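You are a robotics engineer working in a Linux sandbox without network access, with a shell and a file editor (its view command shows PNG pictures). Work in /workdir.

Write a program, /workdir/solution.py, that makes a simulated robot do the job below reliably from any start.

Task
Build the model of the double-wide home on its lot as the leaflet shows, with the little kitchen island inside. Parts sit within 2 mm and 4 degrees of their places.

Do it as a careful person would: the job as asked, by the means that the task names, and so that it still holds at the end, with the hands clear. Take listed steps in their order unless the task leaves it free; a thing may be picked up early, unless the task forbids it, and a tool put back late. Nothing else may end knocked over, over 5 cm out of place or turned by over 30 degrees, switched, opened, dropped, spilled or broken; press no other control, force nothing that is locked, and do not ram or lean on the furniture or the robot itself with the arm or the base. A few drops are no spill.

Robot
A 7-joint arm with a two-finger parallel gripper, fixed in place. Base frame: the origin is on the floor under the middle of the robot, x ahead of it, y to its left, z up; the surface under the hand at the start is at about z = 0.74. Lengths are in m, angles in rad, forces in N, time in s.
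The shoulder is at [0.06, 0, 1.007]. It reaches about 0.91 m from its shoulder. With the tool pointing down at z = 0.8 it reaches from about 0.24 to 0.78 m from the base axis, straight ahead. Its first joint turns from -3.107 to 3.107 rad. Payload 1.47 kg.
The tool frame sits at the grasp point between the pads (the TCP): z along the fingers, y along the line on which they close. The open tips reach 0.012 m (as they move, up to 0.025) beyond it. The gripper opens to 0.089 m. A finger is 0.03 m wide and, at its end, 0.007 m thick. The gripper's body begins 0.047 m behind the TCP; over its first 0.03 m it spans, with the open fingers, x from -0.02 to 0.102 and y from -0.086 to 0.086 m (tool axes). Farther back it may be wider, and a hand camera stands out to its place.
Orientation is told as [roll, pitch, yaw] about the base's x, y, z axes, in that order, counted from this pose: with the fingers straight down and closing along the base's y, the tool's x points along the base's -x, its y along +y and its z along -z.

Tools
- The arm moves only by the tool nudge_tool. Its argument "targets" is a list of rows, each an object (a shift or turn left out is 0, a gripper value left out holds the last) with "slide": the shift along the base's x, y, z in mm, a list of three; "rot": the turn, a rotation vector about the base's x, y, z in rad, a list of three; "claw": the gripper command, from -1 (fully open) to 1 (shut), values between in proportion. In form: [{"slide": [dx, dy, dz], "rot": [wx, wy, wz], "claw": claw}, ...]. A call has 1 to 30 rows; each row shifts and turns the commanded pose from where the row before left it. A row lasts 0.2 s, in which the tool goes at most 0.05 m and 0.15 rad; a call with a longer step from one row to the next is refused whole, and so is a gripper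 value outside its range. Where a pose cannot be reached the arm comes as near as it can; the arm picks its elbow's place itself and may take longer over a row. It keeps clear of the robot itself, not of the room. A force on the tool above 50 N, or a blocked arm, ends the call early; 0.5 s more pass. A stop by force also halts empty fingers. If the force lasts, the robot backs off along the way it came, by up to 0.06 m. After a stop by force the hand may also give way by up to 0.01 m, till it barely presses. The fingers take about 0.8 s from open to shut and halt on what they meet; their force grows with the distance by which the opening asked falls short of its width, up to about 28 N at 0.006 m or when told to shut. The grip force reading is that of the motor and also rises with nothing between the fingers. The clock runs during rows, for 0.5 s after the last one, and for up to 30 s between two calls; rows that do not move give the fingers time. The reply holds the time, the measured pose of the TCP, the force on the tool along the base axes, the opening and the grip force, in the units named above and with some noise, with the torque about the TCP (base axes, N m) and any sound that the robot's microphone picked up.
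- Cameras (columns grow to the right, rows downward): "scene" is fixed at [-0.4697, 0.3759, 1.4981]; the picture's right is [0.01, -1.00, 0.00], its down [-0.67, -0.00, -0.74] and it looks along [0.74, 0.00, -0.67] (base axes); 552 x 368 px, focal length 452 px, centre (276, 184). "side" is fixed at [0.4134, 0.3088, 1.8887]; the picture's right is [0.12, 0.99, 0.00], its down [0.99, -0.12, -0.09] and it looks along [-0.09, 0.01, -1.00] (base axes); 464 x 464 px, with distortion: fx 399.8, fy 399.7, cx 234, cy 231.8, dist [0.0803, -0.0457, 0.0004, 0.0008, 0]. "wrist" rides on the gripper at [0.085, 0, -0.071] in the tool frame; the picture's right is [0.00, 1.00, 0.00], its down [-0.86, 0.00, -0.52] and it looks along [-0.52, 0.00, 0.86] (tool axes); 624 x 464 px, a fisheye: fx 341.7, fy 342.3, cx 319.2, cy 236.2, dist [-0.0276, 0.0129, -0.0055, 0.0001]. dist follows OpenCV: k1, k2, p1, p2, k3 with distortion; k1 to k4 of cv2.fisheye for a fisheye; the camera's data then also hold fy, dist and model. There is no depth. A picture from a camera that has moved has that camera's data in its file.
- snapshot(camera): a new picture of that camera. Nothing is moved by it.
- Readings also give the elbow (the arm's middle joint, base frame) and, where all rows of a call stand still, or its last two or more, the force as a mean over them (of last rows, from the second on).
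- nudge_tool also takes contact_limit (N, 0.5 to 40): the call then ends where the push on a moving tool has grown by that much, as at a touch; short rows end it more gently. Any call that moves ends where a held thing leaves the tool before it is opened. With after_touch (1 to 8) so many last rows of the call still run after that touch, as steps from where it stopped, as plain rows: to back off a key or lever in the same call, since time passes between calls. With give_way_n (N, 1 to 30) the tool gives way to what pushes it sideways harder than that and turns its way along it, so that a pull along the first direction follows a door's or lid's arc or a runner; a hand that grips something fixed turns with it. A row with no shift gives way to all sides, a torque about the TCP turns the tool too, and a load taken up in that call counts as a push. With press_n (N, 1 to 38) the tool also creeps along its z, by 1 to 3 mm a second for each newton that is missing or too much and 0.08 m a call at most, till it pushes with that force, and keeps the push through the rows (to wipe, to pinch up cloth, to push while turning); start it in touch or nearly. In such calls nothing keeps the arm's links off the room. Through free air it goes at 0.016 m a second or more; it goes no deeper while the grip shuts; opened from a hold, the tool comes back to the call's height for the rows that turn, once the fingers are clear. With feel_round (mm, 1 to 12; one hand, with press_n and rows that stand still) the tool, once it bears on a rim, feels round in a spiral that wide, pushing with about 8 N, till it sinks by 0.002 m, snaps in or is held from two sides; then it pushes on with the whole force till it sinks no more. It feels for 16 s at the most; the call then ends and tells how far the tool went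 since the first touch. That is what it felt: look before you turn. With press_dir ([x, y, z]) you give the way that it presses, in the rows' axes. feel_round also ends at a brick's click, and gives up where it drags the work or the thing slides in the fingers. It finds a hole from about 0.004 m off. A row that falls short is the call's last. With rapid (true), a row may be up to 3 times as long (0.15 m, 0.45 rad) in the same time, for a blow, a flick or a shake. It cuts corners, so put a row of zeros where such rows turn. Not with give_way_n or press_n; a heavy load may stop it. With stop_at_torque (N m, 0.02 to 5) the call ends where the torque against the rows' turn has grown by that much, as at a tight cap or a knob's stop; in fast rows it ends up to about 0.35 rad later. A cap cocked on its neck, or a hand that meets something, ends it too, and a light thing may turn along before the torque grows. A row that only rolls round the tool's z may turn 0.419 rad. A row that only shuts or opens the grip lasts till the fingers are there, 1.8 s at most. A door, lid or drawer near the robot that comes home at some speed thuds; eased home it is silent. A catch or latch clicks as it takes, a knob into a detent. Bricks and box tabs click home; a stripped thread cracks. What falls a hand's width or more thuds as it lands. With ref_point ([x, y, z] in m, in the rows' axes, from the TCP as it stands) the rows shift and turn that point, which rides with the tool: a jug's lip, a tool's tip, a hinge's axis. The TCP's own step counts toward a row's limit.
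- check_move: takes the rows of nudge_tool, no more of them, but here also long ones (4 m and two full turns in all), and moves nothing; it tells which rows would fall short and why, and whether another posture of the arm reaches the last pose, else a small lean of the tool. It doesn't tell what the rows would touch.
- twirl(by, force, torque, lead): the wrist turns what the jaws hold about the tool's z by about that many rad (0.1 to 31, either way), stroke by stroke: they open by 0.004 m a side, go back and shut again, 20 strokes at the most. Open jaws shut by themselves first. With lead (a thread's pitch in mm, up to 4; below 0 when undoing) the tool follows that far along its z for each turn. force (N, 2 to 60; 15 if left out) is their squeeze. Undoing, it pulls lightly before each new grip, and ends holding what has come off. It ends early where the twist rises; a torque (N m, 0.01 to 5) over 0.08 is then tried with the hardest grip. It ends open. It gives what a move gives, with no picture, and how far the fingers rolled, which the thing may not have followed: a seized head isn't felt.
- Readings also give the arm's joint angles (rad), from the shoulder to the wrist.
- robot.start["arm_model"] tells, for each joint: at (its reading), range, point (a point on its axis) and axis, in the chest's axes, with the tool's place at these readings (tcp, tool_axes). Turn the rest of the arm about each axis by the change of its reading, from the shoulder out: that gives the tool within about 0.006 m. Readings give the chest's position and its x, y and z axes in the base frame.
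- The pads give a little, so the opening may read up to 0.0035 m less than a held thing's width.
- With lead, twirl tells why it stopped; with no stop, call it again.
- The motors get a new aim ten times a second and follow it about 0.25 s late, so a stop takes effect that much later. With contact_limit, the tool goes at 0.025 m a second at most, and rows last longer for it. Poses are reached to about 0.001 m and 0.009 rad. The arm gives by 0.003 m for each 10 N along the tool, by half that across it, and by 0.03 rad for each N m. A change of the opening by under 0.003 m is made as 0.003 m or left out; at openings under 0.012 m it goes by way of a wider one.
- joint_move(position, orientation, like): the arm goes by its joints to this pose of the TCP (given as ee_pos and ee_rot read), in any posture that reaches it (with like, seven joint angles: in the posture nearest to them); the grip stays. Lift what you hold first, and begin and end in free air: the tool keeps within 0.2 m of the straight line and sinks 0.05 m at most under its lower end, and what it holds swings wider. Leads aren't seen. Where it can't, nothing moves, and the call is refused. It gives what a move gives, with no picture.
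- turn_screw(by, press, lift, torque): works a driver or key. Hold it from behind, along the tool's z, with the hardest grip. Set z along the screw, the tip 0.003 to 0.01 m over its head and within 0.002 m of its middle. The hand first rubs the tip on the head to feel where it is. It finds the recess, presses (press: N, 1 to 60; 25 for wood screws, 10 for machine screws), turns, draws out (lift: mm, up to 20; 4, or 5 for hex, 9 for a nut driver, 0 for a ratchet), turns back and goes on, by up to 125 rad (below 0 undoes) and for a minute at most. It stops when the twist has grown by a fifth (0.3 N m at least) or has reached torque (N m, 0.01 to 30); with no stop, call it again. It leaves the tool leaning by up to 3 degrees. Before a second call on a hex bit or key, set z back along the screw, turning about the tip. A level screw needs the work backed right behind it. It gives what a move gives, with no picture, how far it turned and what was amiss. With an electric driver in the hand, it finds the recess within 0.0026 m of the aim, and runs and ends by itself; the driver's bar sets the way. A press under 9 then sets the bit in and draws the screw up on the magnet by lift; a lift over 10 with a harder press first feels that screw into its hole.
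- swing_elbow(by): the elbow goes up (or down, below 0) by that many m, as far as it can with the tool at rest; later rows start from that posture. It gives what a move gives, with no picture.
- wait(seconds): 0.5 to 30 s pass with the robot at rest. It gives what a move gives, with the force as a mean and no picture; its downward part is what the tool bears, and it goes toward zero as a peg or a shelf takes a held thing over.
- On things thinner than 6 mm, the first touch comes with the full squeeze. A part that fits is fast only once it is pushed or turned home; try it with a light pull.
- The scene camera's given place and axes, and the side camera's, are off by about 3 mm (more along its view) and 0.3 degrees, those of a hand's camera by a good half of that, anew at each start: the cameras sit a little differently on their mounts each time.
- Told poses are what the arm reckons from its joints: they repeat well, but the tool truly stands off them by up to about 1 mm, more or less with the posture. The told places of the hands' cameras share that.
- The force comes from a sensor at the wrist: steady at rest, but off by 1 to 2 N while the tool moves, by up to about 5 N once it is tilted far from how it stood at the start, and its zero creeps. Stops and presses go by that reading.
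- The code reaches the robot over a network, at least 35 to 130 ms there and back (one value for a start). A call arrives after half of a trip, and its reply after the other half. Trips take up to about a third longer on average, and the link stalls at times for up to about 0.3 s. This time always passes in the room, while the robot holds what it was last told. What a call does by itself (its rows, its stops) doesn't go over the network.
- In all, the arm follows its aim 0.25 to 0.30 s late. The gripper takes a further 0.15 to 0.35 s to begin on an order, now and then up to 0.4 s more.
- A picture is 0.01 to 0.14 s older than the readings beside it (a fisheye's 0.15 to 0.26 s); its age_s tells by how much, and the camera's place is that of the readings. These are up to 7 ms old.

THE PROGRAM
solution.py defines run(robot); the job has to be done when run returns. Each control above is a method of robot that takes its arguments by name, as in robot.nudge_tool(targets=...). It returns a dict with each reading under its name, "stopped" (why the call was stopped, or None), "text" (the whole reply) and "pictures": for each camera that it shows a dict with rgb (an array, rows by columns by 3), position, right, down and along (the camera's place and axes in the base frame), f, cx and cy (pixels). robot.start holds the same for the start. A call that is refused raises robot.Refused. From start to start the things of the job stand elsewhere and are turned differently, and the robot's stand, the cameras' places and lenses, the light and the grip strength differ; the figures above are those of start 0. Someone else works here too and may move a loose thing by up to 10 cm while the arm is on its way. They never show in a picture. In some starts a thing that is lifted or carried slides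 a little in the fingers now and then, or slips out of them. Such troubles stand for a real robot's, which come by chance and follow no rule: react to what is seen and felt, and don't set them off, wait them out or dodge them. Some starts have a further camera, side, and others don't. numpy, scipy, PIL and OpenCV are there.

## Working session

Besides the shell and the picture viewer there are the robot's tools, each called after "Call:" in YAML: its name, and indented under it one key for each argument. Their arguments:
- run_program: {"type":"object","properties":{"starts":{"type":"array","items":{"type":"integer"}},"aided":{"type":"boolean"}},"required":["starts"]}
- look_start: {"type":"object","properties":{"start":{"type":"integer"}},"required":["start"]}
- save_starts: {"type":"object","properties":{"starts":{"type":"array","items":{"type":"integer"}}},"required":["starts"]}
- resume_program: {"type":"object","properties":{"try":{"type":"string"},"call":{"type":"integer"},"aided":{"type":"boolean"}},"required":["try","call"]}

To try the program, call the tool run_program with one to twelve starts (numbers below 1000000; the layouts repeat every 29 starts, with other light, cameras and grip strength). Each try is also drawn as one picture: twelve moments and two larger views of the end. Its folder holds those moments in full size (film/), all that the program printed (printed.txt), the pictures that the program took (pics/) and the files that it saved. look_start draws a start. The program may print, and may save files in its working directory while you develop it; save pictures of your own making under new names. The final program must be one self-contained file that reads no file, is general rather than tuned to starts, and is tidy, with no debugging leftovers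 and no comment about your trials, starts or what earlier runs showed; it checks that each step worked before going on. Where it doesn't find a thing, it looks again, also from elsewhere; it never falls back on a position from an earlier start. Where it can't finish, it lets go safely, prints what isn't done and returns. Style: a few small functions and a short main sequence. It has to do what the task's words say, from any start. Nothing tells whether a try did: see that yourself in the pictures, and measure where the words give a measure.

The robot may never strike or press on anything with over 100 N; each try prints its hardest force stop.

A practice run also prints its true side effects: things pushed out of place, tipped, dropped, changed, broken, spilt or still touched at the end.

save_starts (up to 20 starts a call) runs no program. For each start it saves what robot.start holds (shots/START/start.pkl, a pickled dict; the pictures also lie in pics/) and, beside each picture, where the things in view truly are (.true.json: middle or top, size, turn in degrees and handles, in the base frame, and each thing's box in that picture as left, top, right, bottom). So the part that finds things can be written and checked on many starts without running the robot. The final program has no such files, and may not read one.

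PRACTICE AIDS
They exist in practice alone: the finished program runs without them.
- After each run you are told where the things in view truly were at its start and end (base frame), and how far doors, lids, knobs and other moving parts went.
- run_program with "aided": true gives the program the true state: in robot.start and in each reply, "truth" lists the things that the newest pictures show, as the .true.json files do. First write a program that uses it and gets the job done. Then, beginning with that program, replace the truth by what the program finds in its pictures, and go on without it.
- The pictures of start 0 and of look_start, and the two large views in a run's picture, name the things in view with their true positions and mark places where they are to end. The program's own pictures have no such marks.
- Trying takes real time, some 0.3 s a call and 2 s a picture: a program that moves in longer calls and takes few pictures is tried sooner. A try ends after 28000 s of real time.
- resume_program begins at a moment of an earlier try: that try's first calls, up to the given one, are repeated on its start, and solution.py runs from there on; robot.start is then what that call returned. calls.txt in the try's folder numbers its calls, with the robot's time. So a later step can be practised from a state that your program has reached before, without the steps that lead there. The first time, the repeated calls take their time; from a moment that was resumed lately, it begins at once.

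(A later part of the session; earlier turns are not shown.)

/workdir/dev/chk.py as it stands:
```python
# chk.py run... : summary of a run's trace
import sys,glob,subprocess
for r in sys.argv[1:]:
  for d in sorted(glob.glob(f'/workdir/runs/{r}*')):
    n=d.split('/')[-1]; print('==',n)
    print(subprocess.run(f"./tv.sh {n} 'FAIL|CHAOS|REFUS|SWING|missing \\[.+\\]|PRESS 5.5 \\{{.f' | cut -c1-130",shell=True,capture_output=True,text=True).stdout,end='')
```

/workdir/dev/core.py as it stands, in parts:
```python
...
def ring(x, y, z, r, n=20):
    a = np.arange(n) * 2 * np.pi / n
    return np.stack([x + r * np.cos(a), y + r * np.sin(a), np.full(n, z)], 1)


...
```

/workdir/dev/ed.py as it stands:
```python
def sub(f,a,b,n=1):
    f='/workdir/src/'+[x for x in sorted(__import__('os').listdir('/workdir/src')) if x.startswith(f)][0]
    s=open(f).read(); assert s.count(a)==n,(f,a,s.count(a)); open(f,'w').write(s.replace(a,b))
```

```bash
cd /workdir/dev; export OMP_NUM_THREADS=1 OPENBLAS_NUM_THREADS=1; python3 - <<'EOF'
from ed import sub
sub('50','ring(*top - [0, 0, 1.5], 3))).max() < 0','ring(*top - [0, 0, 1], 3))).max() < 0')
EOF
python3 build.py w_log.py; ./par.sh p2.py 5 22; cat ../src/30_vision.py ../src/35_find.py
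```

```text
x 5 island at(-240,28,114) r682  c10.0 DRAG(c4.9 l29 [ -8. -29.]) c4.9 w36 l20/20>(0.0 0.0 1.0) c2.0 w36 l0/0>seat 9s
x 22 island at(-260,35,177) r718  c10.3 ASIDE(porch c3.2) c10.5 DRAG(c4.1 l19 [ -8. -29.]) c6.7 w13 l15/10 ROLL[-11.  -0.   2.]>(0.0 0.0 1.0) c2.4 w36 l0/0>seat 19s
# ---------------------------------------------------------------- seeing

NUDGES = [twist(1e-4 * axis) for axis in np.eye(6)]


def camera_pose(shot):
    axes = Rotation.from_matrix(np.stack([shot['right'], shot['down'], shot['along']], 1))
    return frame(1000 * np.array(shot['position']), axes.as_matrix())


def graininess(image):
    rows = cv2.blur(image, (1, 3))
    return 1 + 1.5 * np.median(norm(rows[:, 1:] - rows[:, :-1], axis=2))


class Picture:
    """A picture of the wrist camera, with the hand that stood in it."""

    def __init__(self, shot, tool, opening, correction, white):
        self.told = camera_pose(shot)
        self.pose, self.tool, self.hand = self.told @ correction, tool, hand_shape(opening)
        self.image, self.white = shot['rgb'].astype(np.float32), white
        self.centre, self.focal = np.array([shot['cx'], shot['cy']]), np.array([shot['f'], shot['fy']])
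        self.lens = np.r_[shot['dist'][::-1], 1]
        self.grain = graininess(self.image)

    def project(self, P, pose=None):
        x, y, z = np.moveaxis(apply(inv(self.pose if pose is None else pose), P), -1, 0)
        r = np.hypot(x, y) + 1e-9
        angle = np.minimum(np.arctan2(r, z), 1.5)
        return self.centre + self.focal * np.stack([x, y], -1) * (angle * np.polyval(self.lens, angle ** 2) / r)[..., None]

    def sample(self, uv):
        spots = uv.astype(np.float32).reshape(len(uv), -1, 2)
        return cv2.remap(self.image, spots, None, cv2.INTER_CUBIC, borderMode=cv2.BORDER_REPLICATE).reshape(*uv.shape[:-1], 3)

    def likeness(self, colours, tint):
        """How well colours of this picture agree with a tint, from 0 to 1."""
        r, g, b = np.moveaxis(np.log(np.maximum(colours, 1) / self.white), -1, 0)
        noise = 0.6 * self.grain / (self.white.mean() * np.exp(tint[2]))
        spread = tint[3] * np.array([0.06 + noise + 0.25 * abs(tint[0]), 0.06 + noise + 0.25 * abs(tint[1]), 0.55])
        return np.exp(-0.5 * (((np.stack([r - g, b - g, (r + g + b) / 3], -1) - tint[:3]) / spread) ** 2).sum(-1))

    def paint(self, thing, others):
        """For each of the thing's tints, the summed likeness of the spots that show, and their number."""
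        sums = []
        for tint, spots in thing.shape.paint:
            P = apply(thing.pose, spots)
            seen = self.shows(P, [*others, thing])
            sums.append((self.likeness(self.sample(self.project(P)), tint)[seen].sum(), seen.sum()))
        return np.array(sums)

    def shows(self, P, things=()):
        """Which points lie in the picture, hidden neither by the hand nor by the things."""
        uv, eye = self.project(P), self.pose[:3, 3]
        seen = ((uv > 6) & (uv < np.array(self.image.shape[1::-1]) - 7)).all(1) & (norm((uv - self.centre) / self.focal, axis=1) < 1.02)
        for solid in self.hand:
            seen[seen] = ~solid.hides(apply(inv(self.tool), P[seen]), apply(inv(self.tool), eye), -2.5)
        for thing in things:
            seen[seen] = ~thing.shape.hides(apply(inv(thing.pose), P[seen]), apply(inv(thing.pose), eye))
        return seen

    def edges(self, things, others):
        """The points of the things' edges that show, and the edges' directions there."""
        found = [np.zeros((2, 0, 3))]
        for thing in things:
            seen = thing.shape.seen_from(apply(inv(thing.pose), self.pose[:3, 3]))
            P, D = apply(thing.pose, thing.shape.points[seen]), thing.shape.along[seen] @ thing.pose[:3, :3].T
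            seen = self.shows(P, [other for other in (*things, *others) if other is not thing])
            found.append((P[seen], D[seen]))
        return [np.vstack(column) for column in zip(*found)]

    def share(self, thing, others):
        """The share of the thing's edge points that show."""
        return len(self.edges([thing], others)[0]) / len(thing.shape.points)

    def cues(self, things, others, pivot, reach, most=np.inf):
        """What the picture holds across the things' edges, at every half pixel up to reach.

        For each edge point: by how many pixels it crosses its edge per unit twist of the pivot,
        the change of colour across the edge, and how clearly each change is a parallel edge.
        """
        P, D = self.edges(things, others)
        if not len(P):
            return np.zeros((0, 6)), *np.zeros((2, 0, 4 * reach + 1), np.float32)
        P, D = P[::int(len(P) / most) + 1], D[::int(len(P) / most) + 1]
        uv = self.project(P)
        along = unit(self.project(P + 0.1 * D) - uv)
        normal = along[:, ::-1] * [1, -1]
        moved = np.array([self.project(apply(pivot @ nudge @ inv(pivot), P)) for nudge in NUDGES])
        offsets = np.arange(-2 * reach - 1, 2 * reach + 2)[:, None, None] / 2
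        colours = self.sample(uv[:, None, None] + offsets * normal[:, None, None] + [[-1.5], [0], [1.5]] * along[:, None, None])
        slopes = norm((colours[:, 2:] - colours[:, :-2]).mean(2), axis=2)
        askew = norm(colours[:, 1:-1, 2] - colours[:, 1:-1, 0], axis=2)
        peaks = slopes >= cv2.dilate(slopes, np.ones((1, 3), np.uint8))
        crests = peaks * slopes ** 4 / (slopes ** 4 + (self.grain ** 2 + 0.5 * askew ** 2) ** 2)
        return 1e4 * ((moved - uv) * normal).sum(2).T, slopes, crests


def borne_out(crests):
    """How well each edge point has an edge within a pixel of it."""
    return (crests * [0.5, 1, 1, 1, 0.5]).max(1)


def guess(levers, crests, slack, offset, size=400):
    """The twist that puts most edge points on edges, for a pivot that is off its prior by offset. Found by evolution."""
    width = crests.shape[1]
    starts, levers = np.arange(len(levers)) * width, np.float32(2 * levers.T)

    def score(twists, soft):
        at = (np.float32(twists) @ levers + width / 2).clip(0, width - 1).astype(int)
        return soft.take(at + starts).mean(1) * np.exp(-0.005 * (((twists + offset) / slack) ** 2).sum(1))

    swarm = slack * RANDOM.normal(size=(size, 6)) * RANDOM.uniform(0.3, 1.3, (size, 1))
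    for blur in np.geomspace(max(0.2 * norm(levers.T * slack) / len(starts) ** 0.5, 1.2), 1.2, 5):
        soft = cv2.GaussianBlur(crests, (0, 1), blur)
        scores = score(swarm, soft)
        for _ in range(4):
            leaders, (a, b) = RANDOM.choice(np.argsort(-scores)[:size // 10], size), RANDOM.choice(swarm, (2, size))
            trials = swarm + RANDOM.uniform(0, 1, (size, 1)) * (swarm[leaders] - swarm) + RANDOM.uniform(0, 0.6, (size, 1)) * (a - b)
            better = score(trials, soft)
            swarm[better > scores], scores = trials[better > scores], np.maximum(better, scores)
    return swarm[scores.argmax()]


def refinement(levers, slopes, crests, slack, offset):
    """The twist that draws edge points to the nearest edges, for a pivot that is off its prior by offset."""
    crests, rows = crests[:, 1:-1] * np.exp(-np.arange(-3, 4) ** 2 / 8), np.arange(len(levers))
    k = crests.argmax(1)
    a, b, c = (slopes[rows, k + j] for j in range(3))
    off = (k - 3) / 2 + np.clip((a - c) / np.minimum(a - 2 * b + c, -1e-6), -1, 1) / 4
    weighted = levers.T * crests[rows, k] / (1 + 4 * off ** 2)
    return np.linalg.solve(weighted @ levers + np.diag(slack ** -2), weighted @ off - offset / slack ** 2)


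def fit(things, pictures, slack, others, pivot):
    """The share of the things' edge points that the pictures bear out, and the common move after which they do.

    The slack tells how far the things may be off, as a twist of the pivot.
    """
    slack, offset, others = np.array(slack), np.eye(4), [other for other in others if other not in things]
    for reach in (40, 10, 2, 2, 2, 1):
        move, most = pivot @ offset @ inv(pivot), 300 // len(pictures) if reach > 2 else 1500
        moved = [thing.at(move @ thing.pose) for thing in things]
        cues = [picture.cues(moved, others, pivot @ offset, reach, most) for picture in pictures]
        levers, slopes, crests = (np.vstack(column) for column in zip(*cues))
        if len(levers) < 10:
            return 0.0, move
        if reach > 2:
            offset = offset @ twist(guess(levers, crests, slack * reach / 40, untwist(offset) * reach / 40))
        elif reach > 1:
            offset = offset @ twist(refinement(levers, slopes, crests, slack, untwist(offset)))
    return borne_out(crests).sum() / (len(levers) + 5), move


def calibrate(lot, pictures, others):
    """How the camera truly sits on the hand, from pictures of the lot taken from several sides."""
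    sightings = []
    for picture in pictures:
        support, move = fit([lot], [picture], (3, 3, 3, 0.01, 0.01, 0.02), others, lot.pose)
        if support > 0.5:
            seen = lot.at(move @ lot.pose)
            P = picture.edges([seen], others)[0][::10]
            sightings.append((picture, apply(inv(seen.pose), P), picture.project(P)))

    def errors(v):
        pose = lot.pose @ flat(v[0], v[1], TABLE - lot.pose[2, 3], v[2])
        pixels = [picture.project(apply(pose, P), picture.told @ twist(v[3:])) - uv for picture, P, uv in sightings]
        return np.r_[np.ravel(np.vstack(pixels or [0])) / 4, v / [20, 20, 0.1, 2, 2, 2, 0.004, 0.004, 0.004]]

    v = least_squares(errors, np.zeros(9), x_scale='jac').x
    lot.pose = lot.pose @ flat(v[0], v[1], TABLE - lot.pose[2, 3], v[2])
    return twist(v[3:])
# ---------------------------------------------------------------- finding things

class View:
    """A picture cast onto the table, as maps of the evidence for tints and for edges that are not those of known things."""

    SIZE = 400

    def __init__(self, picture, known):
        self.picture, self.maps = picture, {}
        self.eye, self.height = picture.pose[:3, 3].tolist(), float(picture.pose[2, 3] - TABLE)
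        self.cell = self.height / 150
        self.origin = (self.eye[:2] + picture.pose[:2, 2] * self.height - self.cell * self.SIZE / 2).tolist()
        P = np.moveaxis(np.mgrid[:self.SIZE, :self.SIZE, :1][..., 0], 0, -1) * self.cell + [*self.origin, TABLE]
        self.image = picture.sample(cv2.resize(picture.project(P), None, fx=2, fy=2))
        self.seen = picture.shows(P.reshape(-1, 3), [thing for thing in known if thing.shape.tall]).reshape(P.shape[:2])
        gy, gx = (cv2.Sobel(self.image, cv2.CV_32F, *order, scale=1 / 8) for order in ((1, 0), (0, 1)))
        xx, yy, xy = (np.einsum('ijk,ijk->ij', a, b) for a, b in ((gx, gx), (gy, gy), (gx, gy)))
        self.edges = np.array([self.halved((((yy - xx) * cos - 2 * xy * sin) / (xx + yy + float(picture.grain) ** 2 / 2)).clip(0) ** 2, 0.12)
                               for cos, sin in ring(0, 0, 0, 1, 8)[:, :2].tolist()])
        self.known, D = picture.edges(known, [])
        self.support = borne_out(picture.cues(known, [], np.eye(4), 1)[2])
        for shift, i, j, k in itertools.product((-0.8, 0.8), *[(-1, 0, 1)] * 3):
            at = (self.cells((self.known + shift * D).T, D.T) + (k * self.SIZE + i) * self.SIZE + j) % self.edges.size
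            self.edges.flat[at] = self.edges.flat[at].clip(0, 0.2)

    def halved(self, one, unseen):
        return np.where(self.seen, cv2.resize(np.float32(one), self.seen.shape, interpolation=cv2.INTER_AREA), np.float32(unseen))

    def evidence(self, blur, tint=None):
        """How much a tint, or else an edge in each of eight directions, stands out within blur of each cell."""
        if (blur, tint) not in self.maps:
            if tint:
                maps = [self.halved(self.picture.likeness(cv2.blur(self.image, (2, 2)), tint), 0.2)]
            else:
                maps = [cv2.dilate(one, np.ones((2 * blur + 1,) * 2, np.uint8)) for one in self.edges]
            maps = [cv2.GaussianBlur(one, (0, 0), max(0.7 * blur, 0.5)) for one in maps]
            self.maps[blur, tint] = np.ravel([one - (0.45 if tint else 0.65) * cv2.blur(one, (61, 61) if tint else (31, 31)) for one in maps])
        return self.maps[blur, tint]

    def cells(self, P, D=None):
        """Where points, or edges through them in the directions D, fall in the maps. The coordinates come first."""
        depth = np.maximum(self.eye[2] - P[2], 20)
        u, v = ((P[k] - self.eye[k]) / depth for k in (0, 1))
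        i, j = ((slope * (self.height / self.cell) + ((self.eye[k] - self.origin[k]) / self.cell + 0.5)).clip(0, self.SIZE - 1).astype(np.int32)
                for k, slope in enumerate((u, v)))
        layer = 0 if D is None else (np.arctan2(D[1] + v * D[2], D[0] + u * D[2]) * (8 / np.pi) + 16.5).astype(np.int32) % 8
        return (layer * self.SIZE + i) * self.SIZE + j


class Sketch:
    """A few of the edge points and tinted spots that show from above when a shape rests in some way, about its middle."""

    def __init__(self, shape, rest):
        eye, (x, y, _) = apply(inv(rest), np.array([0, 0, 1e4])), abs(rest[:3, :3] @ shape.along.T)
        level = shape.seen_from(eye) & ~shape.hollow & (apply(rest, shape.points)[:, 2] < 100)
        few = np.concatenate([np.resize(RANDOM.permutation(np.flatnonzero(level & way)), 36) for way in (x > y, x <= y)])
        paint = [(tint, spots[~shape.hides(spots, eye, 0)][:24]) for tint, spots in shape.paint]
        self.tint, spots = max(paint, key=lambda pair: min(len(pair[1]), 6))
        self.points, self.along, self.spots = (np.float32(np.c_[P, np.full(len(P), w)].T) for P, w in (
            (shape.points[few] - shape.middle, 1), (shape.along[few], 0), (spots - shape.middle, 1)))
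        self.rest, self.heights = rest, apply(rest, shape.points[few])[:, 2]
        self.hull = shape.corners[ConvexHull(shape.corners).vertices][::len(shape.corners) // 100 + 1] - shape.middle

    def rate(self, poses, views, blur):
        """How well the views agree with the sketch in each of the poses. Edges that all run one way count less."""
        scores, ways = [], np.exp(np.arange(8) * np.pi / 4 * 1j).astype(np.complex64)
        for batch in np.array_split(np.float32(poses), len(poses) // 400 + 1):
            rows = np.ascontiguousarray(batch[:, :3].swapaxes(0, 1))
            P, D, Q = rows @ self.points, rows @ self.along, rows @ self.spots
            edges, paint = 0, 1
            for view in views:
                cells = view.cells(P, D)
                found = view.evidence(blur).take(cells)
                edges += found.mean(1) - 0.6 * abs((found * ways.take(cells // View.SIZE ** 2)).mean(1))
                paint *= 0.03 + view.evidence(blur, self.tint).take(view.cells(Q)).mean(1).clip(0)
            scores.append(edges * paint ** (0.6 / len(views)))
        return np.concatenate(scores)

    def landed(self, poses, relief):
        """The poses, raised or lowered so that the shape is neither in the table nor in the air."""
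        low = TABLE - (poses[:, 2, :3] @ self.hull.T).min(1)
        poses[:, 2, 3] = poses[:, 2, 3].clip(low, low + relief(poses[:, :3, 3]))
        return poses


def relief_of(things):
    """A function that tells how high the things stand near given spots."""
    def cells(P):
        return tuple((P[:, :2] / 5 + 200).astype(int).clip(0, 399).T)

    tops = np.zeros((400, 400), np.float32)
    for thing in things:
        P = apply(thing.pose, thing.shape.points)
        np.maximum.at(tops, cells(P), (P[:, 2] - TABLE + 2) * (not thing.shape.tall))
    tops = cv2.dilate(tops, np.ones((11, 11), np.uint8))
    return lambda P: tops[cells(P)]


def spreads(shape):
    """The twist that moves the far corners of a shape by about one along each of its axes."""
    size = (shape.high - shape.low) / 2
    return np.r_[1, 1, 1, 1.5 / np.hypot(np.roll(size, 1), np.roll(size, 2))]


def first_tries(sketch, views, allowed, relief, tumbled):
    """Random poses that lay some edge of the sketch on an edge that all the views show near its tint."""
    n = 400000
    seeds = np.c_[views[0].origin + RANDOM.uniform(0, View.SIZE * views[0].cell, (n, 2)), TABLE + RANDOM.choice(sketch.heights, n)]
    seeds[::2, 2] += RANDOM.uniform(size=n // 2) * relief(seeds[::2])
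    angles = RANDOM.uniform(0, 2 * np.pi, n)
    odds = np.prod([(0.01 + view.evidence(1).take(view.cells(seeds.T, [np.cos(angles), np.sin(angles), 0])).clip(0))
                    * (0.03 + view.evidence(2, sketch.tint).take(view.cells(seeds.T)).clip(0)) for view in views], 0, float)
    odds = odds ** (1.3 / len(views)) * allowed(seeds) + 1e-12
    n = 150000 if tumbled else 40000
    chosen, points = RANDOM.choice(len(seeds), n, p=odds / odds.sum()), RANDOM.integers(len(sketch.heights), size=n)
    tilts = twists(RANDOM.normal(size=(n, 6)) * [0, 0, 0, 0.25, 0.25, 0] * RANDOM.choice([0, tumbled], (n, 1))) @ frame(R=sketch.rest[:3, :3])
    x, y, _, _ = np.einsum('nij,jn->in', tilts, sketch.along[:, points])
    yaws = angles[chosen] - np.arctan2(y, x) + RANDOM.choice([0, np.pi], n)
    poses = twists(yaws[:, None] * np.eye(6)[5]) @ tilts
    poses[:, :3, 3] = seeds[chosen] - np.einsum('nij,jn->ni', poses[:, :3], sketch.points[:, points])
    return sketch.landed(poses, relief)


def propose(shape, rest, views, allowed, relief, tumbled):
    """Scores and poses near this way of resting that the views speak for: the best of many random ones, improved by trial."""
    sketch, spread = Sketch(shape, rest), spreads(shape) * ([1] * 6 if tumbled else [1, 1, 0, 0, 0, 1])
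    poses = first_tries(sketch, views, allowed, relief, tumbled)
    stages = ((2, 400, 25), (1, 150, 60), (0, 40, 100)) if tumbled else ((2, 200, 20), (1, 60, 30), (0, 15, 30))
    for blur, keep, rounds in stages:
        scores = sketch.rate(poses, views, blur)
        best = np.argsort(-scores)[:20000]
        kinds = np.c_[poses[best, :2, 3] / (6 + shape.high[0] / 10), 2 * poses[best, :3, 0]].round()
        best = best[np.union1d(*(np.sort(np.unique(kinds[:, :k], axis=0, return_index=True)[1])[:keep] for k in (2, 5)))]
        poses, scores = poses[best], scores[best]
        for _ in range(rounds):
            steps = RANDOM.normal(size=(len(poses), 6)) * RANDOM.choice([0, 0, 0.4, 1, 2], (len(poses), 6))
            trials = sketch.landed(poses @ twists(steps * spread * (1 + blur)), relief)
            better = sketch.rate(trials, views, blur)
            poses[better > scores], scores = trials[better > scores], np.maximum(better, scores)
    return [(score, pose @ frame(-shape.middle)) for score, pose in zip(scores, poses)]


def distinct(proposals, thing, count):
    """The best few of the proposed poses, none of them twice and no more than five at one place."""
    chosen = []
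    for _, pose in sorted(proposals, key=lambda proposal: -proposal[0]):
        gaps = [norm(apply(pose - other, thing.shape.middle)) for other in chosen]
        again = any(gap < 5 and thing.angle(pose, other) < 0.2 for gap, other in zip(gaps, chosen))
        if len(chosen) < count and not again and sum(gap < 25 for gap in gaps) < 5:
            chosen.append(pose)
    return chosen


def sliding(thing, shift):
    """The slack of a thing that may have slid by about shift, and the level pivot that it refers to."""
    length, (x, y, _) = thing.shape.high[0], thing.pose[:3, 0]
    return (shift * (1 + length / 80), shift, 0.03, 0.001, 0.001, shift / length), flat(*thing.centre(), np.arctan2(y, x))


def judge(thing, views, known, tumbled):
    """Fits the thing to the views that show most of it, and scores it.

    What counts is its edges, above all those that run the way that is least borne out, and its tints.
    Known edges that show although it would hide them count against it.
    """
    shape = thing.shape
    views = sorted(views, key=lambda view: -view.picture.share(thing, known) / norm(view.eye - thing.centre()))[:3]
    slack, pivot = sliding(thing, 2 if thing.turn > 1 else 8)
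    if tumbled:
        slack, pivot = spreads(shape) * [1.5 + shape.high[0] / 10, 1.5, 1.5, 1.3, 1.3, 1.3], thing.pose @ frame(shape.middle)
    support, move = fit([thing], [view.picture for view in views], slack, known, pivot)
    thing.pose = move @ thing.pose
    levers, _, crests = (np.vstack(column) for column in zip(*(view.picture.cues([thing], known, thing.pose, 1) for view in views)))
    ways, back = unit(levers[:, :3]), inv(thing.pose)
    worst = np.linalg.eigvals(np.linalg.solve(ways.T @ ways + np.eye(3), ways.T * borne_out(crests) @ ways + 0.3 * np.eye(3))).real.min()
    hidden = sum((view.support[shape.hides(apply(back, view.known), apply(back, np.array(view.eye)), -0.7)] - 0.2).sum() for view in views)
    edges = ((support * worst) ** 0.5 * len(ways) - max(hidden, 0) * 2.3 / shape.step) / (len(ways) + 0.1 * len(shape.points))
    paint = sum(view.picture.paint(thing, known) for view in views) + [1.2, 3]
    return edges * (paint[:, 0] / paint[:, 1]).min() ** 0.4 * (1 if thing.pose[2, 2] > 0.8 else 0.88)


def sightings(thing, views, known, allowed, tumbled):
    """Scores and copies of the thing where the views may show it: upright on the table, or tumbled in any way."""
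    relief, groups, rests = relief_of([]), [[view] for view in views], [np.eye(4)]
    if tumbled:
        relief, groups, rests = relief_of(known), [views], [rest for rest in thing.rests() if thing.at(rest).centre()[2] < 60]
    twins = []
    for rest in rests:
        proposals = [proposal for group in groups for proposal in propose(thing.shape, rest, group, allowed, relief, tumbled)]
        twins += [thing.at(pose) for pose in distinct(proposals, thing, 8 if twins else 14)]
    scores = [judge(twin, views, known, tumbled) for twin in twins]
    return [(score, twin) for score, twin in zip(scores, twins) if intrusion(twin, known) < 3]


def identify(things, pictures, known, allowed):
    """Gives a pose to those of the things that the pictures show upright on the table, the clearest sightings first."""
    views, known = [View(picture, known) for picture in pictures], list(known)
    found = [one for thing in {thing.shape: thing for thing in things}.values() for one in sightings(thing, views, known, allowed, False)]
    for score, seen in sorted(found, key=lambda sighting: -sighting[0]):
        wanted = [thing for thing in things if thing.shape is seen.shape and thing not in known]
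        if wanted and score > seen.shape.sure and all(max(intrusion(seen, [other]), intrusion(other, [seen])) < 1 for other in known):
            wanted[0].pose = seen.pose
            known.append(wanted[0])


def within(centre, radius):
    """A function that tells which spots lie in this circle."""
    return lambda P: norm(P[:, :2] - centre[:2], axis=1) < radius
```

Call:
run_program:
  starts: [179,196,135,129,130,132]
  aided: true

```text
start 179: the program ran to its end; ended at 965 s after 732 calls; force stops 0; side effects: none; picture: runs/031_start179/film.png
truly, at the start (base frame, m): model lot middle [0.347, 0.287, 0.755], turned -48.0 degrees; model chassis middle [0.223, 0.437, 0.746], turned 44.0 degrees; model chassis middle [0.149, 0.47, 0.746], turned 44.0 degrees; cream model section middle [0.103, 0.538, 0.76], turned 41.0 degrees; grey model section middle [0.016, 0.606, 0.76], turned -125.0 degrees; model island middle [0.307, 0.636, 0.746], turned 69.0 degrees; cooler roof middle [0.489, 0.121, 0.755], turned 44.0 degrees; chimney roof middle [0.546, 0.064, 0.758], turned 45.0 degrees; ridge cap middle [0.632, 0.025, 0.752], turned 44.0 degrees; model porch middle [0.22, 0.638, 0.748], turned -39.0 degrees; model stairway middle [0.137, 0.735, 0.746], turned -4.0 degrees; porch canopy middle [0.608, 0.226, 0.768], turned 76.0 degrees; model tree middle [0.702, 0.187, 0.778], turned -48.0 degrees; yard sign middle [0.736, 0.12, 0.758], turned -103.0 degrees; model leaflet middle [0.457, 0.446, 0.89], turned -45.0 degrees; wide window middle [0.535, 0.535, 1.085], slid to -0.0 (shut 0.0, open 0.3)
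truly, at the end (base frame, m): model lot middle [0.347, 0.287, 0.755], turned -49.0 degrees; model chassis middle [0.398, 0.332, 0.758], turned 131.0 degrees; model chassis middle [0.356, 0.296, 0.758], turned 131.0 degrees; cream model section middle [0.357, 0.296, 0.784], turned -49.0 degrees; grey model section middle [0.398, 0.333, 0.784], turned 131.0 degrees; model island middle [0.331, 0.326, 0.775], turned -49.0 degrees; cooler roof middle [0.355, 0.294, 0.813], turned -49.0 degrees; chimney roof middle [0.4, 0.334, 0.816], turned 131.0 degrees; ridge cap middle [0.378, 0.314, 0.819], turned 131.0 degrees; model porch middle [0.34, 0.241, 0.76], turned -49.0 degrees; model stairway middle [0.316, 0.22, 0.758], turned -49.0 degrees; porch canopy middle [0.34, 0.241, 0.78], turned -49.0 degrees; model tree middle [0.229, 0.323, 0.79], turned 125.0 degrees; yard sign middle [0.254, 0.265, 0.77], turned 131.0 degrees; model leaflet middle [0.457, 0.446, 0.89], turned -45.0 degrees; wide window middle [0.535, 0.535, 1.085], slid to -0.0 (shut 0.0, open 0.3)
truly, parts that move: wide window slides from 0 (shut) to 300 (open) mm: -0 at the start, -0 to -0 on the way, -0 at the end

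start 196: the program ran to its end; ended at 1242 s after 1049 calls; force stops 0; side effects: none; picture: runs/031_start196/film.png
truly, at the start (base frame, m): model lot middle [0.324, 0.317, 0.755], turned -41.0 degrees; model chassis middle [0.166, 0.451, 0.746], turned 40.0 degrees; model chassis middle [0.087, 0.501, 0.746], turned 47.0 degrees; cream model section middle [0.061, 0.572, 0.76], turned 45.0 degrees; grey model section middle [0.028, 0.666, 0.76], turned -134.0 degrees; model island middle [0.263, 0.689, 0.746], turned 132.0 degrees; cooler roof middle [0.481, 0.157, 0.755], turned 44.0 degrees; chimney roof middle [0.547, 0.086, 0.758], turned 43.0 degrees; ridge cap middle [0.582, 0.016, 0.752], turned -139.0 degrees; model porch middle [0.22, 0.662, 0.748], turned -46.0 degrees; model stairway middle [0.169, 0.703, 0.746], turned -81.0 degrees; porch canopy middle [0.624, 0.243, 0.768], turned -132.0 degrees; model tree middle [0.742, 0.184, 0.778], turned 128.0 degrees; yard sign middle [0.695, 0.226, 0.758], turned -88.0 degrees; model leaflet middle [0.422, 0.481, 0.89], turned -45.0 degrees
truly, at the end (base frame, m): model lot middle [0.325, 0.315, 0.755], turned -42.0 degrees; model chassis middle [0.371, 0.365, 0.758], turned -42.0 degrees; model chassis middle [0.334, 0.324, 0.758], turned 138.0 degrees; cream model section middle [0.334, 0.324, 0.784], turned -42.0 degrees; grey model section middle [0.371, 0.365, 0.784], turned 138.0 degrees; model island middle [0.304, 0.351, 0.775], turned -42.0 degrees; cooler roof middle [0.333, 0.322, 0.813], turned -42.0 degrees; chimney roof middle [0.373, 0.366, 0.816], turned 138.0 degrees; ridge cap middle [0.354, 0.345, 0.819], turned -42.0 degrees; model porch middle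 [0.323, 0.268, 0.76], turned 138.0 degrees; model stairway middle [0.302, 0.243, 0.758], turned -42.0 degrees; porch canopy middle [0.323, 0.268, 0.78], turned -42.0 degrees; model tree middle [0.204, 0.336, 0.79], turned 95.0 degrees; yard sign middle [0.235, 0.281, 0.77], turned 138.0 degrees; model leaflet middle [0.422, 0.481, 0.89], turned -45.0 degrees; wide window middle [0.499, 0.57, 1.085], slid to -0.0 (shut 0.0, open 0.3)
truly, parts that move: wide window slides from 0 (shut) to 300 (open) mm: -0 at the start, -0 to -0 on the way, -0 at the end
island: the porch is not where it was
island: it does not sit in the fingers as it did

start 135: the program ran to its end; ended at 1089 s after 1014 calls; force stops 0; side effects: none; picture: runs/031_start135/film.png
truly, at the start (base frame, m): model lot middle [0.329, -0.016, 0.755], turned -89.0 degrees; model chassis middle [0.333, 0.21, 0.746], turned -1.0 degrees; model chassis middle [0.394, 0.281, 0.746], turned 1.0 degrees; cream model section middle [0.378, 0.372, 0.76], turned 13.0 degrees; grey model section middle [0.37, 0.503, 0.76], turned -163.0 degrees; model island middle [0.502, 0.457, 0.746], turned 83.0 degrees; cooler roof middle [0.346, -0.218, 0.755], turned 3.0 degrees; chimney roof middle [0.338, -0.298, 0.758], turned 0.0 degrees; ridge cap middle [0.331, -0.382, 0.752], turned -9.0 degrees; model porch middle [0.535, 0.355, 0.748], turned -93.0 degrees; model stairway middle [0.548, 0.431, 0.746], turned -43.0 degrees; porch canopy middle [0.518, -0.331, 0.768], turned 71.0 degrees; model tree middle [0.57, -0.429, 0.778], turned -165.0 degrees; yard sign middle [0.482, -0.247, 0.758], turned 83.0 degrees; model leaflet middle [0.524, 0.031, 0.89], turned -90.0 degrees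; wide window middle [0.656, 0.05, 1.085], slid to -0.0 (shut 0.0, open 0.3)
truly, at the end (base frame, m): model lot middle [0.33, -0.016, 0.755], turned -89.0 degrees; model chassis middle [0.398, -0.015, 0.758], turned -89.0 degrees; model chassis middle [0.343, -0.016, 0.758], turned -89.0 degrees; cream model section middle [0.343, -0.016, 0.784], turned -89.0 degrees; grey model section middle [0.398, -0.015, 0.784], turned 91.0 degrees; model island middle [0.342, 0.025, 0.775], turned -89.0 degrees; cooler roof middle [0.341, -0.015, 0.813], turned -89.0 degrees; chimney roof middle [0.4, -0.014, 0.816], turned 91.0 degrees; ridge cap middle [0.371, -0.015, 0.819], turned -89.0 degrees; model porch middle [0.295, -0.046, 0.76], turned -89.0 degrees; model stairway middle [0.261, -0.047, 0.758], turned -89.0 degrees; porch canopy middle [0.295, -0.046, 0.78], turned 91.0 degrees; model tree middle [0.264, 0.088, 0.79], turned -61.0 degrees; yard sign middle [0.244, 0.028, 0.77], turned -89.0 degrees; model leaflet middle [0.524, 0.031, 0.89], turned -90.0 degrees; wide window middle [0.656, 0.05, 1.085], slid to -0.0 (shut 0.0, open 0.3)
truly, parts that move: wide window slides from 0 (shut) to 300 (open) mm: -0 at the start, -0 to -0 on the way, -0 at the end
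island: it does not sit in the fingers as it did
ridge cap: it slipped out of the fingers
stairway: it is not seen to sit in its seat

start 129: the program ran to its end; ended at 879 s after 577 calls; force stops 0; side effects: none; picture: runs/031_start129/film.png
truly, at the start (base frame, m): model lot middle [0.397, 0.003, 0.755], turned -97.0 degrees; model chassis middle [0.4, 0.202, 0.746], turned 0.0 degrees; model chassis middle [0.382, 0.274, 0.746], turned -6.0 degrees; cream model section middle [0.387, 0.376, 0.76], turned -10.0 degrees; grey model section middle [0.422, 0.533, 0.76], turned -4.0 degrees; model island middle [0.346, 0.454, 0.746], turned 37.0 degrees; cooler roof middle [0.418, -0.208, 0.755], turned -1.0 degrees; chimney roof middle [0.422, -0.301, 0.758], turned -8.0 degrees; ridge cap middle [0.419, -0.385, 0.752], turned -4.0 degrees; model porch middle [0.565, 0.314, 0.748], turned -90.0 degrees; model stairway middle [0.547, 0.397, 0.746], turned 73.0 degrees; porch canopy middle [0.598, -0.232, 0.768], turned -84.0 degrees; model tree middle [0.582, -0.302, 0.778], turned -72.0 degrees; yard sign middle [0.57, -0.41, 0.758], turned -180.0 degrees; model leaflet middle [0.584, 0.059, 0.89], turned -90.0 degrees; wide window middle [0.706, 0.05, 1.085], slid to -0.0 (shut 0.0, open 0.3)
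truly, at the end (base frame, m): model lot middle [0.398, 0.003, 0.755], turned -97.0 degrees; model chassis middle [0.465, -0.005, 0.758], turned -97.0 degrees; model chassis middle [0.411, 0.001, 0.758], turned 83.0 degrees; cream model section middle [0.411, 0.001, 0.784], turned -97.0 degrees; grey model section middle [0.466, -0.006, 0.784], turned 83.0 degrees; model island middle [0.416, 0.041, 0.775], turned -97.0 degrees; cooler roof middle [0.409, 0.001, 0.813], turned -97.0 degrees; chimney roof middle [0.468, -0.006, 0.816], turned 83.0 degrees; ridge cap middle [0.439, -0.002, 0.819], turned -97.0 degrees; model porch middle [0.359, -0.023, 0.76], turned -97.0 degrees; model stairway middle [0.327, -0.02, 0.758], turned -97.0 degrees; porch canopy middle [0.36, -0.023, 0.78], turned 83.0 degrees; model tree middle [0.346, 0.115, 0.79], turned 32.0 degrees; yard sign middle [0.319, 0.057, 0.77], turned -97.0 degrees; model leaflet middle [0.584, 0.059, 0.89], turned -90.0 degrees; wide window middle [0.706, 0.05, 1.085], slid to -0.0 (shut 0.0, open 0.3)
truly, parts that move: wide window slides from 0 (shut) to 300 (open) mm: -0 at the start, -0 to -0 on the way, -0 at the end
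porch: it is not seen to sit in its seat

start 130: the program ran to its end; ended at 854 s after 548 calls; force stops 0; side effects: none; picture: runs/031_start130/film.png
truly, at the start (base frame, m): model lot middle [0.384, 0.005, 0.755], turned -92.0 degrees; model chassis middle [0.378, 0.204, 0.746], turned -5.0 degrees; model chassis middle [0.4, 0.28, 0.746], turned 0.0 degrees; cream model section middle [0.411, 0.355, 0.76], turned 3.0 degrees; grey model section middle [0.382, 0.504, 0.76], turned -14.0 degrees; model island middle [0.52, 0.423, 0.746], turned -178.0 degrees; cooler roof middle [0.405, -0.203, 0.755], turned -1.0 degrees; chimney roof middle [0.39, -0.293, 0.758], turned -173.0 degrees; ridge cap middle [0.422, -0.367, 0.752], turned 0.0 degrees; model porch middle [0.577, 0.335, 0.748], turned -94.0 degrees; model stairway middle [0.348, 0.417, 0.746], turned 174.0 degrees; porch canopy middle [0.556, -0.271, 0.768], turned -72.0 degrees; model tree middle [0.567, -0.353, 0.778], turned -29.0 degrees; yard sign middle [0.365, -0.417, 0.758], turned 152.0 degrees; model leaflet middle [0.589, 0.042, 0.89], turned -90.0 degrees; wide window middle [0.706, 0.05, 1.085], slid to -0.0 (shut 0.0, open 0.3)
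truly, at the end (base frame, m): model lot middle [0.384, 0.005, 0.755], turned -92.0 degrees; model chassis middle [0.451, 0.002, 0.758], turned 88.0 degrees; model chassis middle [0.397, 0.005, 0.758], turned 88.0 degrees; cream model section middle [0.397, 0.005, 0.784], turned -92.0 degrees; grey model section middle [0.452, 0.003, 0.784], turned 88.0 degrees; model island middle [0.399, 0.045, 0.775], turned -92.0 degrees; cooler roof middle [0.395, 0.005, 0.813], turned -92.0 degrees; chimney roof middle [0.454, 0.003, 0.816], turned 88.0 degrees; ridge cap middle [0.425, 0.004, 0.819], turned 88.0 degrees; model porch middle [0.347, -0.023, 0.76], turned -92.0 degrees; model stairway middle [0.314, -0.022, 0.758], turned -92.0 degrees; porch canopy middle [0.348, -0.023, 0.78], turned 88.0 degrees; model tree middle [0.323, 0.112, 0.79], turned -129.0 degrees; yard sign middle [0.301, 0.053, 0.77], turned -92.0 degrees; model leaflet middle [0.589, 0.042, 0.89], turned -90.0 degrees; wide window middle [0.706, 0.05, 1.085], slid to -0.0 (shut 0.0, open 0.3)
truly, parts that move: wide window slides from 0 (shut) to 300 (open) mm: -0 at the start, -0 to -0 on the way, -0 at the end
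grey section: the cream section is not where it was

start 132: the program ran to its end; ended at 852 s after 535 calls; force stops 0; side effects: none; picture: runs/031_start132/film.png
truly, at the start (base frame, m): model lot middle [0.405, 0.241, 0.755], turned -42.0 degrees; model chassis middle [0.261, 0.396, 0.746], turned 42.0 degrees; model chassis middle [0.19, 0.43, 0.746], turned 45.0 degrees; cream model section middle [0.146, 0.5, 0.76], turned 47.0 degrees; grey model section middle [0.073, 0.546, 0.76], turned 44.0 degrees; model island middle [0.189, 0.689, 0.746], turned -31.0 degrees; cooler roof middle [0.549, 0.084, 0.755], turned 46.0 degrees; chimney roof middle [0.619, 0.02, 0.758], turned 47.0 degrees; ridge cap middle [0.672, -0.03, 0.752], turned -133.0 degrees; model porch middle [0.047, 0.647, 0.748], turned 77.0 degrees; model stairway middle [0.237, 0.614, 0.746], turned -47.0 degrees; porch canopy middle [0.826, 0.048, 0.768], turned 65.0 degrees; model tree middle [0.683, 0.224, 0.778], turned -73.0 degrees; yard sign middle [0.743, 0.101, 0.758], turned 20.0 degrees; model leaflet middle [0.493, 0.41, 0.89], turned -45.0 degrees; wide window middle [0.57, 0.499, 1.085], slid to -0.0 (shut 0.0, open 0.3)
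truly, at the end (base frame, m): model lot middle [0.405, 0.241, 0.755], turned -42.0 degrees; model chassis middle [0.413, 0.251, 0.758], turned 138.0 degrees; model chassis middle [0.45, 0.291, 0.758], turned -42.0 degrees; cream model section middle [0.413, 0.251, 0.784], turned -42.0 degrees; grey model section middle [0.45, 0.292, 0.784], turned 138.0 degrees; model island middle [0.382, 0.277, 0.775], turned -42.0 degrees; cooler roof middle [0.411, 0.249, 0.813], turned -42.0 degrees; chimney roof middle [0.451, 0.294, 0.816], turned 138.0 degrees; ridge cap middle [0.431, 0.271, 0.819], turned -42.0 degrees; model porch middle [0.403, 0.194, 0.76], turned -41.0 degrees; model stairway middle [0.381, 0.17, 0.758], turned -42.0 degrees; porch canopy middle [0.403, 0.194, 0.78], turned 139.0 degrees; model tree middle [0.283, 0.263, 0.79], turned -86.0 degrees; yard sign middle [0.315, 0.208, 0.77], turned 138.0 degrees; model leaflet middle [0.493, 0.41, 0.89], turned -45.0 degrees; wide window middle [0.57, 0.499, 1.085], slid to -0.0 (shut 0.0, open 0.3)
truly, parts that move: wide window slides from 0 (shut) to 300 (open) mm: -0 at the start, -0 to -0 on the way, -0 at the end
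```

```bash
cd /workdir/dev; export OMP_NUM_THREADS=1 OPENBLAS_NUM_THREADS=1; python3 chk.py 031; cat tv.sh; ./tv.sh 031_start196 'DRAG|FAILED|PLAN island|PLAN porch|PICKED|STOCK|sound|thud' | head -70
```

```text
== 031_start129
390 FAILED it is not seen to sit in its seat
449 PRESS 5.5 {'feel_round': 4} from 7.1 to -0.1 [-1. 0.7]
521 PRESS 5.5 {'feel_round': 4} from 6.2 to -1.0 [-1.3 -0.6]
== 031_start130
107 FAILED the cream section is not where it was
381 PRESS 5.5 {'feel_round': 4} from 6.8 to -0.2 [-0.7 -0.3]
454 PRESS 5.5 {'feel_round': 4} from 14.6 to -0.4 [-0.7 0.3]
== 031_start132
130 PRESS 5.5 {'feel_round': 4} from 5.4 to 0.4 [-0.3 -0.9]
510 PRESS 5.5 {'feel_round': 4} from 7.4 to 0.5 [-0.9 -1.2]
== 031_start135
318 FAILED it does not sit in the fingers as it did
550 FAILED it slipped out of the fingers
758 PRESS 5.5 {'feel_round': 4} from 15.6 to 7.1 [-1.6 0.6]
767 PRESS 5.5 {'feel_round': 4} from 6.5 to -1.0 [-1. 0.5]
774 FAILED it is not seen to sit in its seat
786 FAILED there is no free way
786 FAILED there is no free way
809 FAILED there is no free way
921 PRESS 5.5 {'feel_round': 4} from 6.4 to -1.5 [-1.9 -3.4]
978 PRESS 5.5 {'feel_round': 4} from 7.0 to 1.1 [-1. -1.]
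== 031_start179
65 REFUSED joint_move it found no way there; nothing moved
358 REFUSED joint_move it found no way there; nothing moved
555 PRESS 5.5 {'feel_round': 4} from 14.9 to 0.5 [-0.6 -0.8]
648 PRESS 5.5 {'feel_round': 4} from 6.3 to -1.4 [-0.8 -1.2]
700 PRESS 5.5 {'feel_round': 4} from 6.7 to -0.5 [-0.9 -2.6]
== 031_start196
82 REFUSED joint_move it found no way there; nothing moved
275 PRESS 5.5 {'feel_round': 4} from 4.4 to 0.1 [-0.2 -4.6]
299 FAILED the porch is not where it was
487 FAILED it does not sit in the fingers as it did
606 REFUSED joint_move it found no way there; nothing moved
905 PRESS 5.5 {'feel_round': 4} from 15.3 to 0.2 [-1.7 -3. ]
960 PRESS 5.5 {'feel_round': 4} from 4.6 to -2.9 [-3.3 -2.9]
#!/bin/bash
# tv.sh run [grep pattern]
cat $(ls -d /workdir/runs/$1* | tail -1)/trace.txt | sed 's/stopped in row \([0-9]*\): the force on the tool changed.*/TOUCH\1/; s/truth-est/T/; s/  */ /g; s/\[ /[/g; s/^\[\([0-9]*\) t[0-9]* c[0-9]*\]/\1/' | grep -E "${2:-.}"
76 PICKED miss [0. 0. -0.] op 0.0
137 PICKED miss [0.2 0. 0.2] op 0.0
193 PICKED miss [-0.3 0. 0.3] op 0.0
252 PICKED miss [-0. 0. 0.1] op 0.0
282 PLAN island inf 
282 PLAN island inf 
282 PLAN island inf 
282 PLAN island inf 
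282 PLAN island inf 
299 FAILED the porch is not where it was
303 STOCK
342 STOCKED ['island'] missing []
342 PLAN island inf 
342 PLAN island 10.0 w12.9 at [-7.2 -0. 35.1] lean 26/20 skew [-16. -0. 6.] head 0 to [0. -0. 1.] [116. 478. 740.]
342 DRAG c4.2 lean 19 [-304.3 34.3] [-8. -28.9]
371 STOCK
416 STOCKED ['island'] missing []
416 PLAN island inf 
416 PLAN island 5.9 w12.9 at [4.3 -0. 32.7] lean 15/10 skew [-11. -0. 2.] head 0 to [0. -0. 1.] [116. 478. 740.]
438 PICKED miss [-0.9 0. -0.2] op -0.09999999999999964
450 PLAN island 2.2 w35.9 at [0. 0. 28.4] lean 0/0 skew [0. 0. 0.] head -90 to [-0. -0. 1.] [305. 352. 770.]
472 PICKED miss [-0.4 0. -0.2] op -0.29999999999999716
487 FAILED it does not sit in the fingers as it did
501 STOCK
525 STOCKED ['island'] missing []
525 PLAN island 2.1 w35.9 at [-0. 0. 28.4] lean 0/0 skew [0. -0. -0.] head 90 to [0. 0. 1.] [305. 351. 769.]
548 PICKED miss [-0.4 0. 0.3] op -0.29999999999999716
604 PICKED miss [-0.5 0. -0.1] op 0.0
662 PICKED miss [0.1 0. 0.5] op 0.0
715 PICKED miss [-0.5 0. 0.1] op 0.0
751 PLAN porch 2.0 w57.8 at [-0. -3. 26.1] lean 10/10 skew [-0. -0. -0.] head 90 to [-0. -0. 1.] [325. 268. 752.]
775 PICKED miss [0.9 -0. 0.1] op 0.20000000000000284
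829 PICKED miss [0.2 0. 0.4] op 0.0
883 PICKED miss [0.7 -0. 0.2] op 0.10000000000000142
936 PICKED miss [-0.5 -0. -0.6] op 0.0
989 PICKED miss [-0.2 -0. 0.3] op -1.6000000000000014
1021 STOCK
1045 STOCKED [] missing []
```

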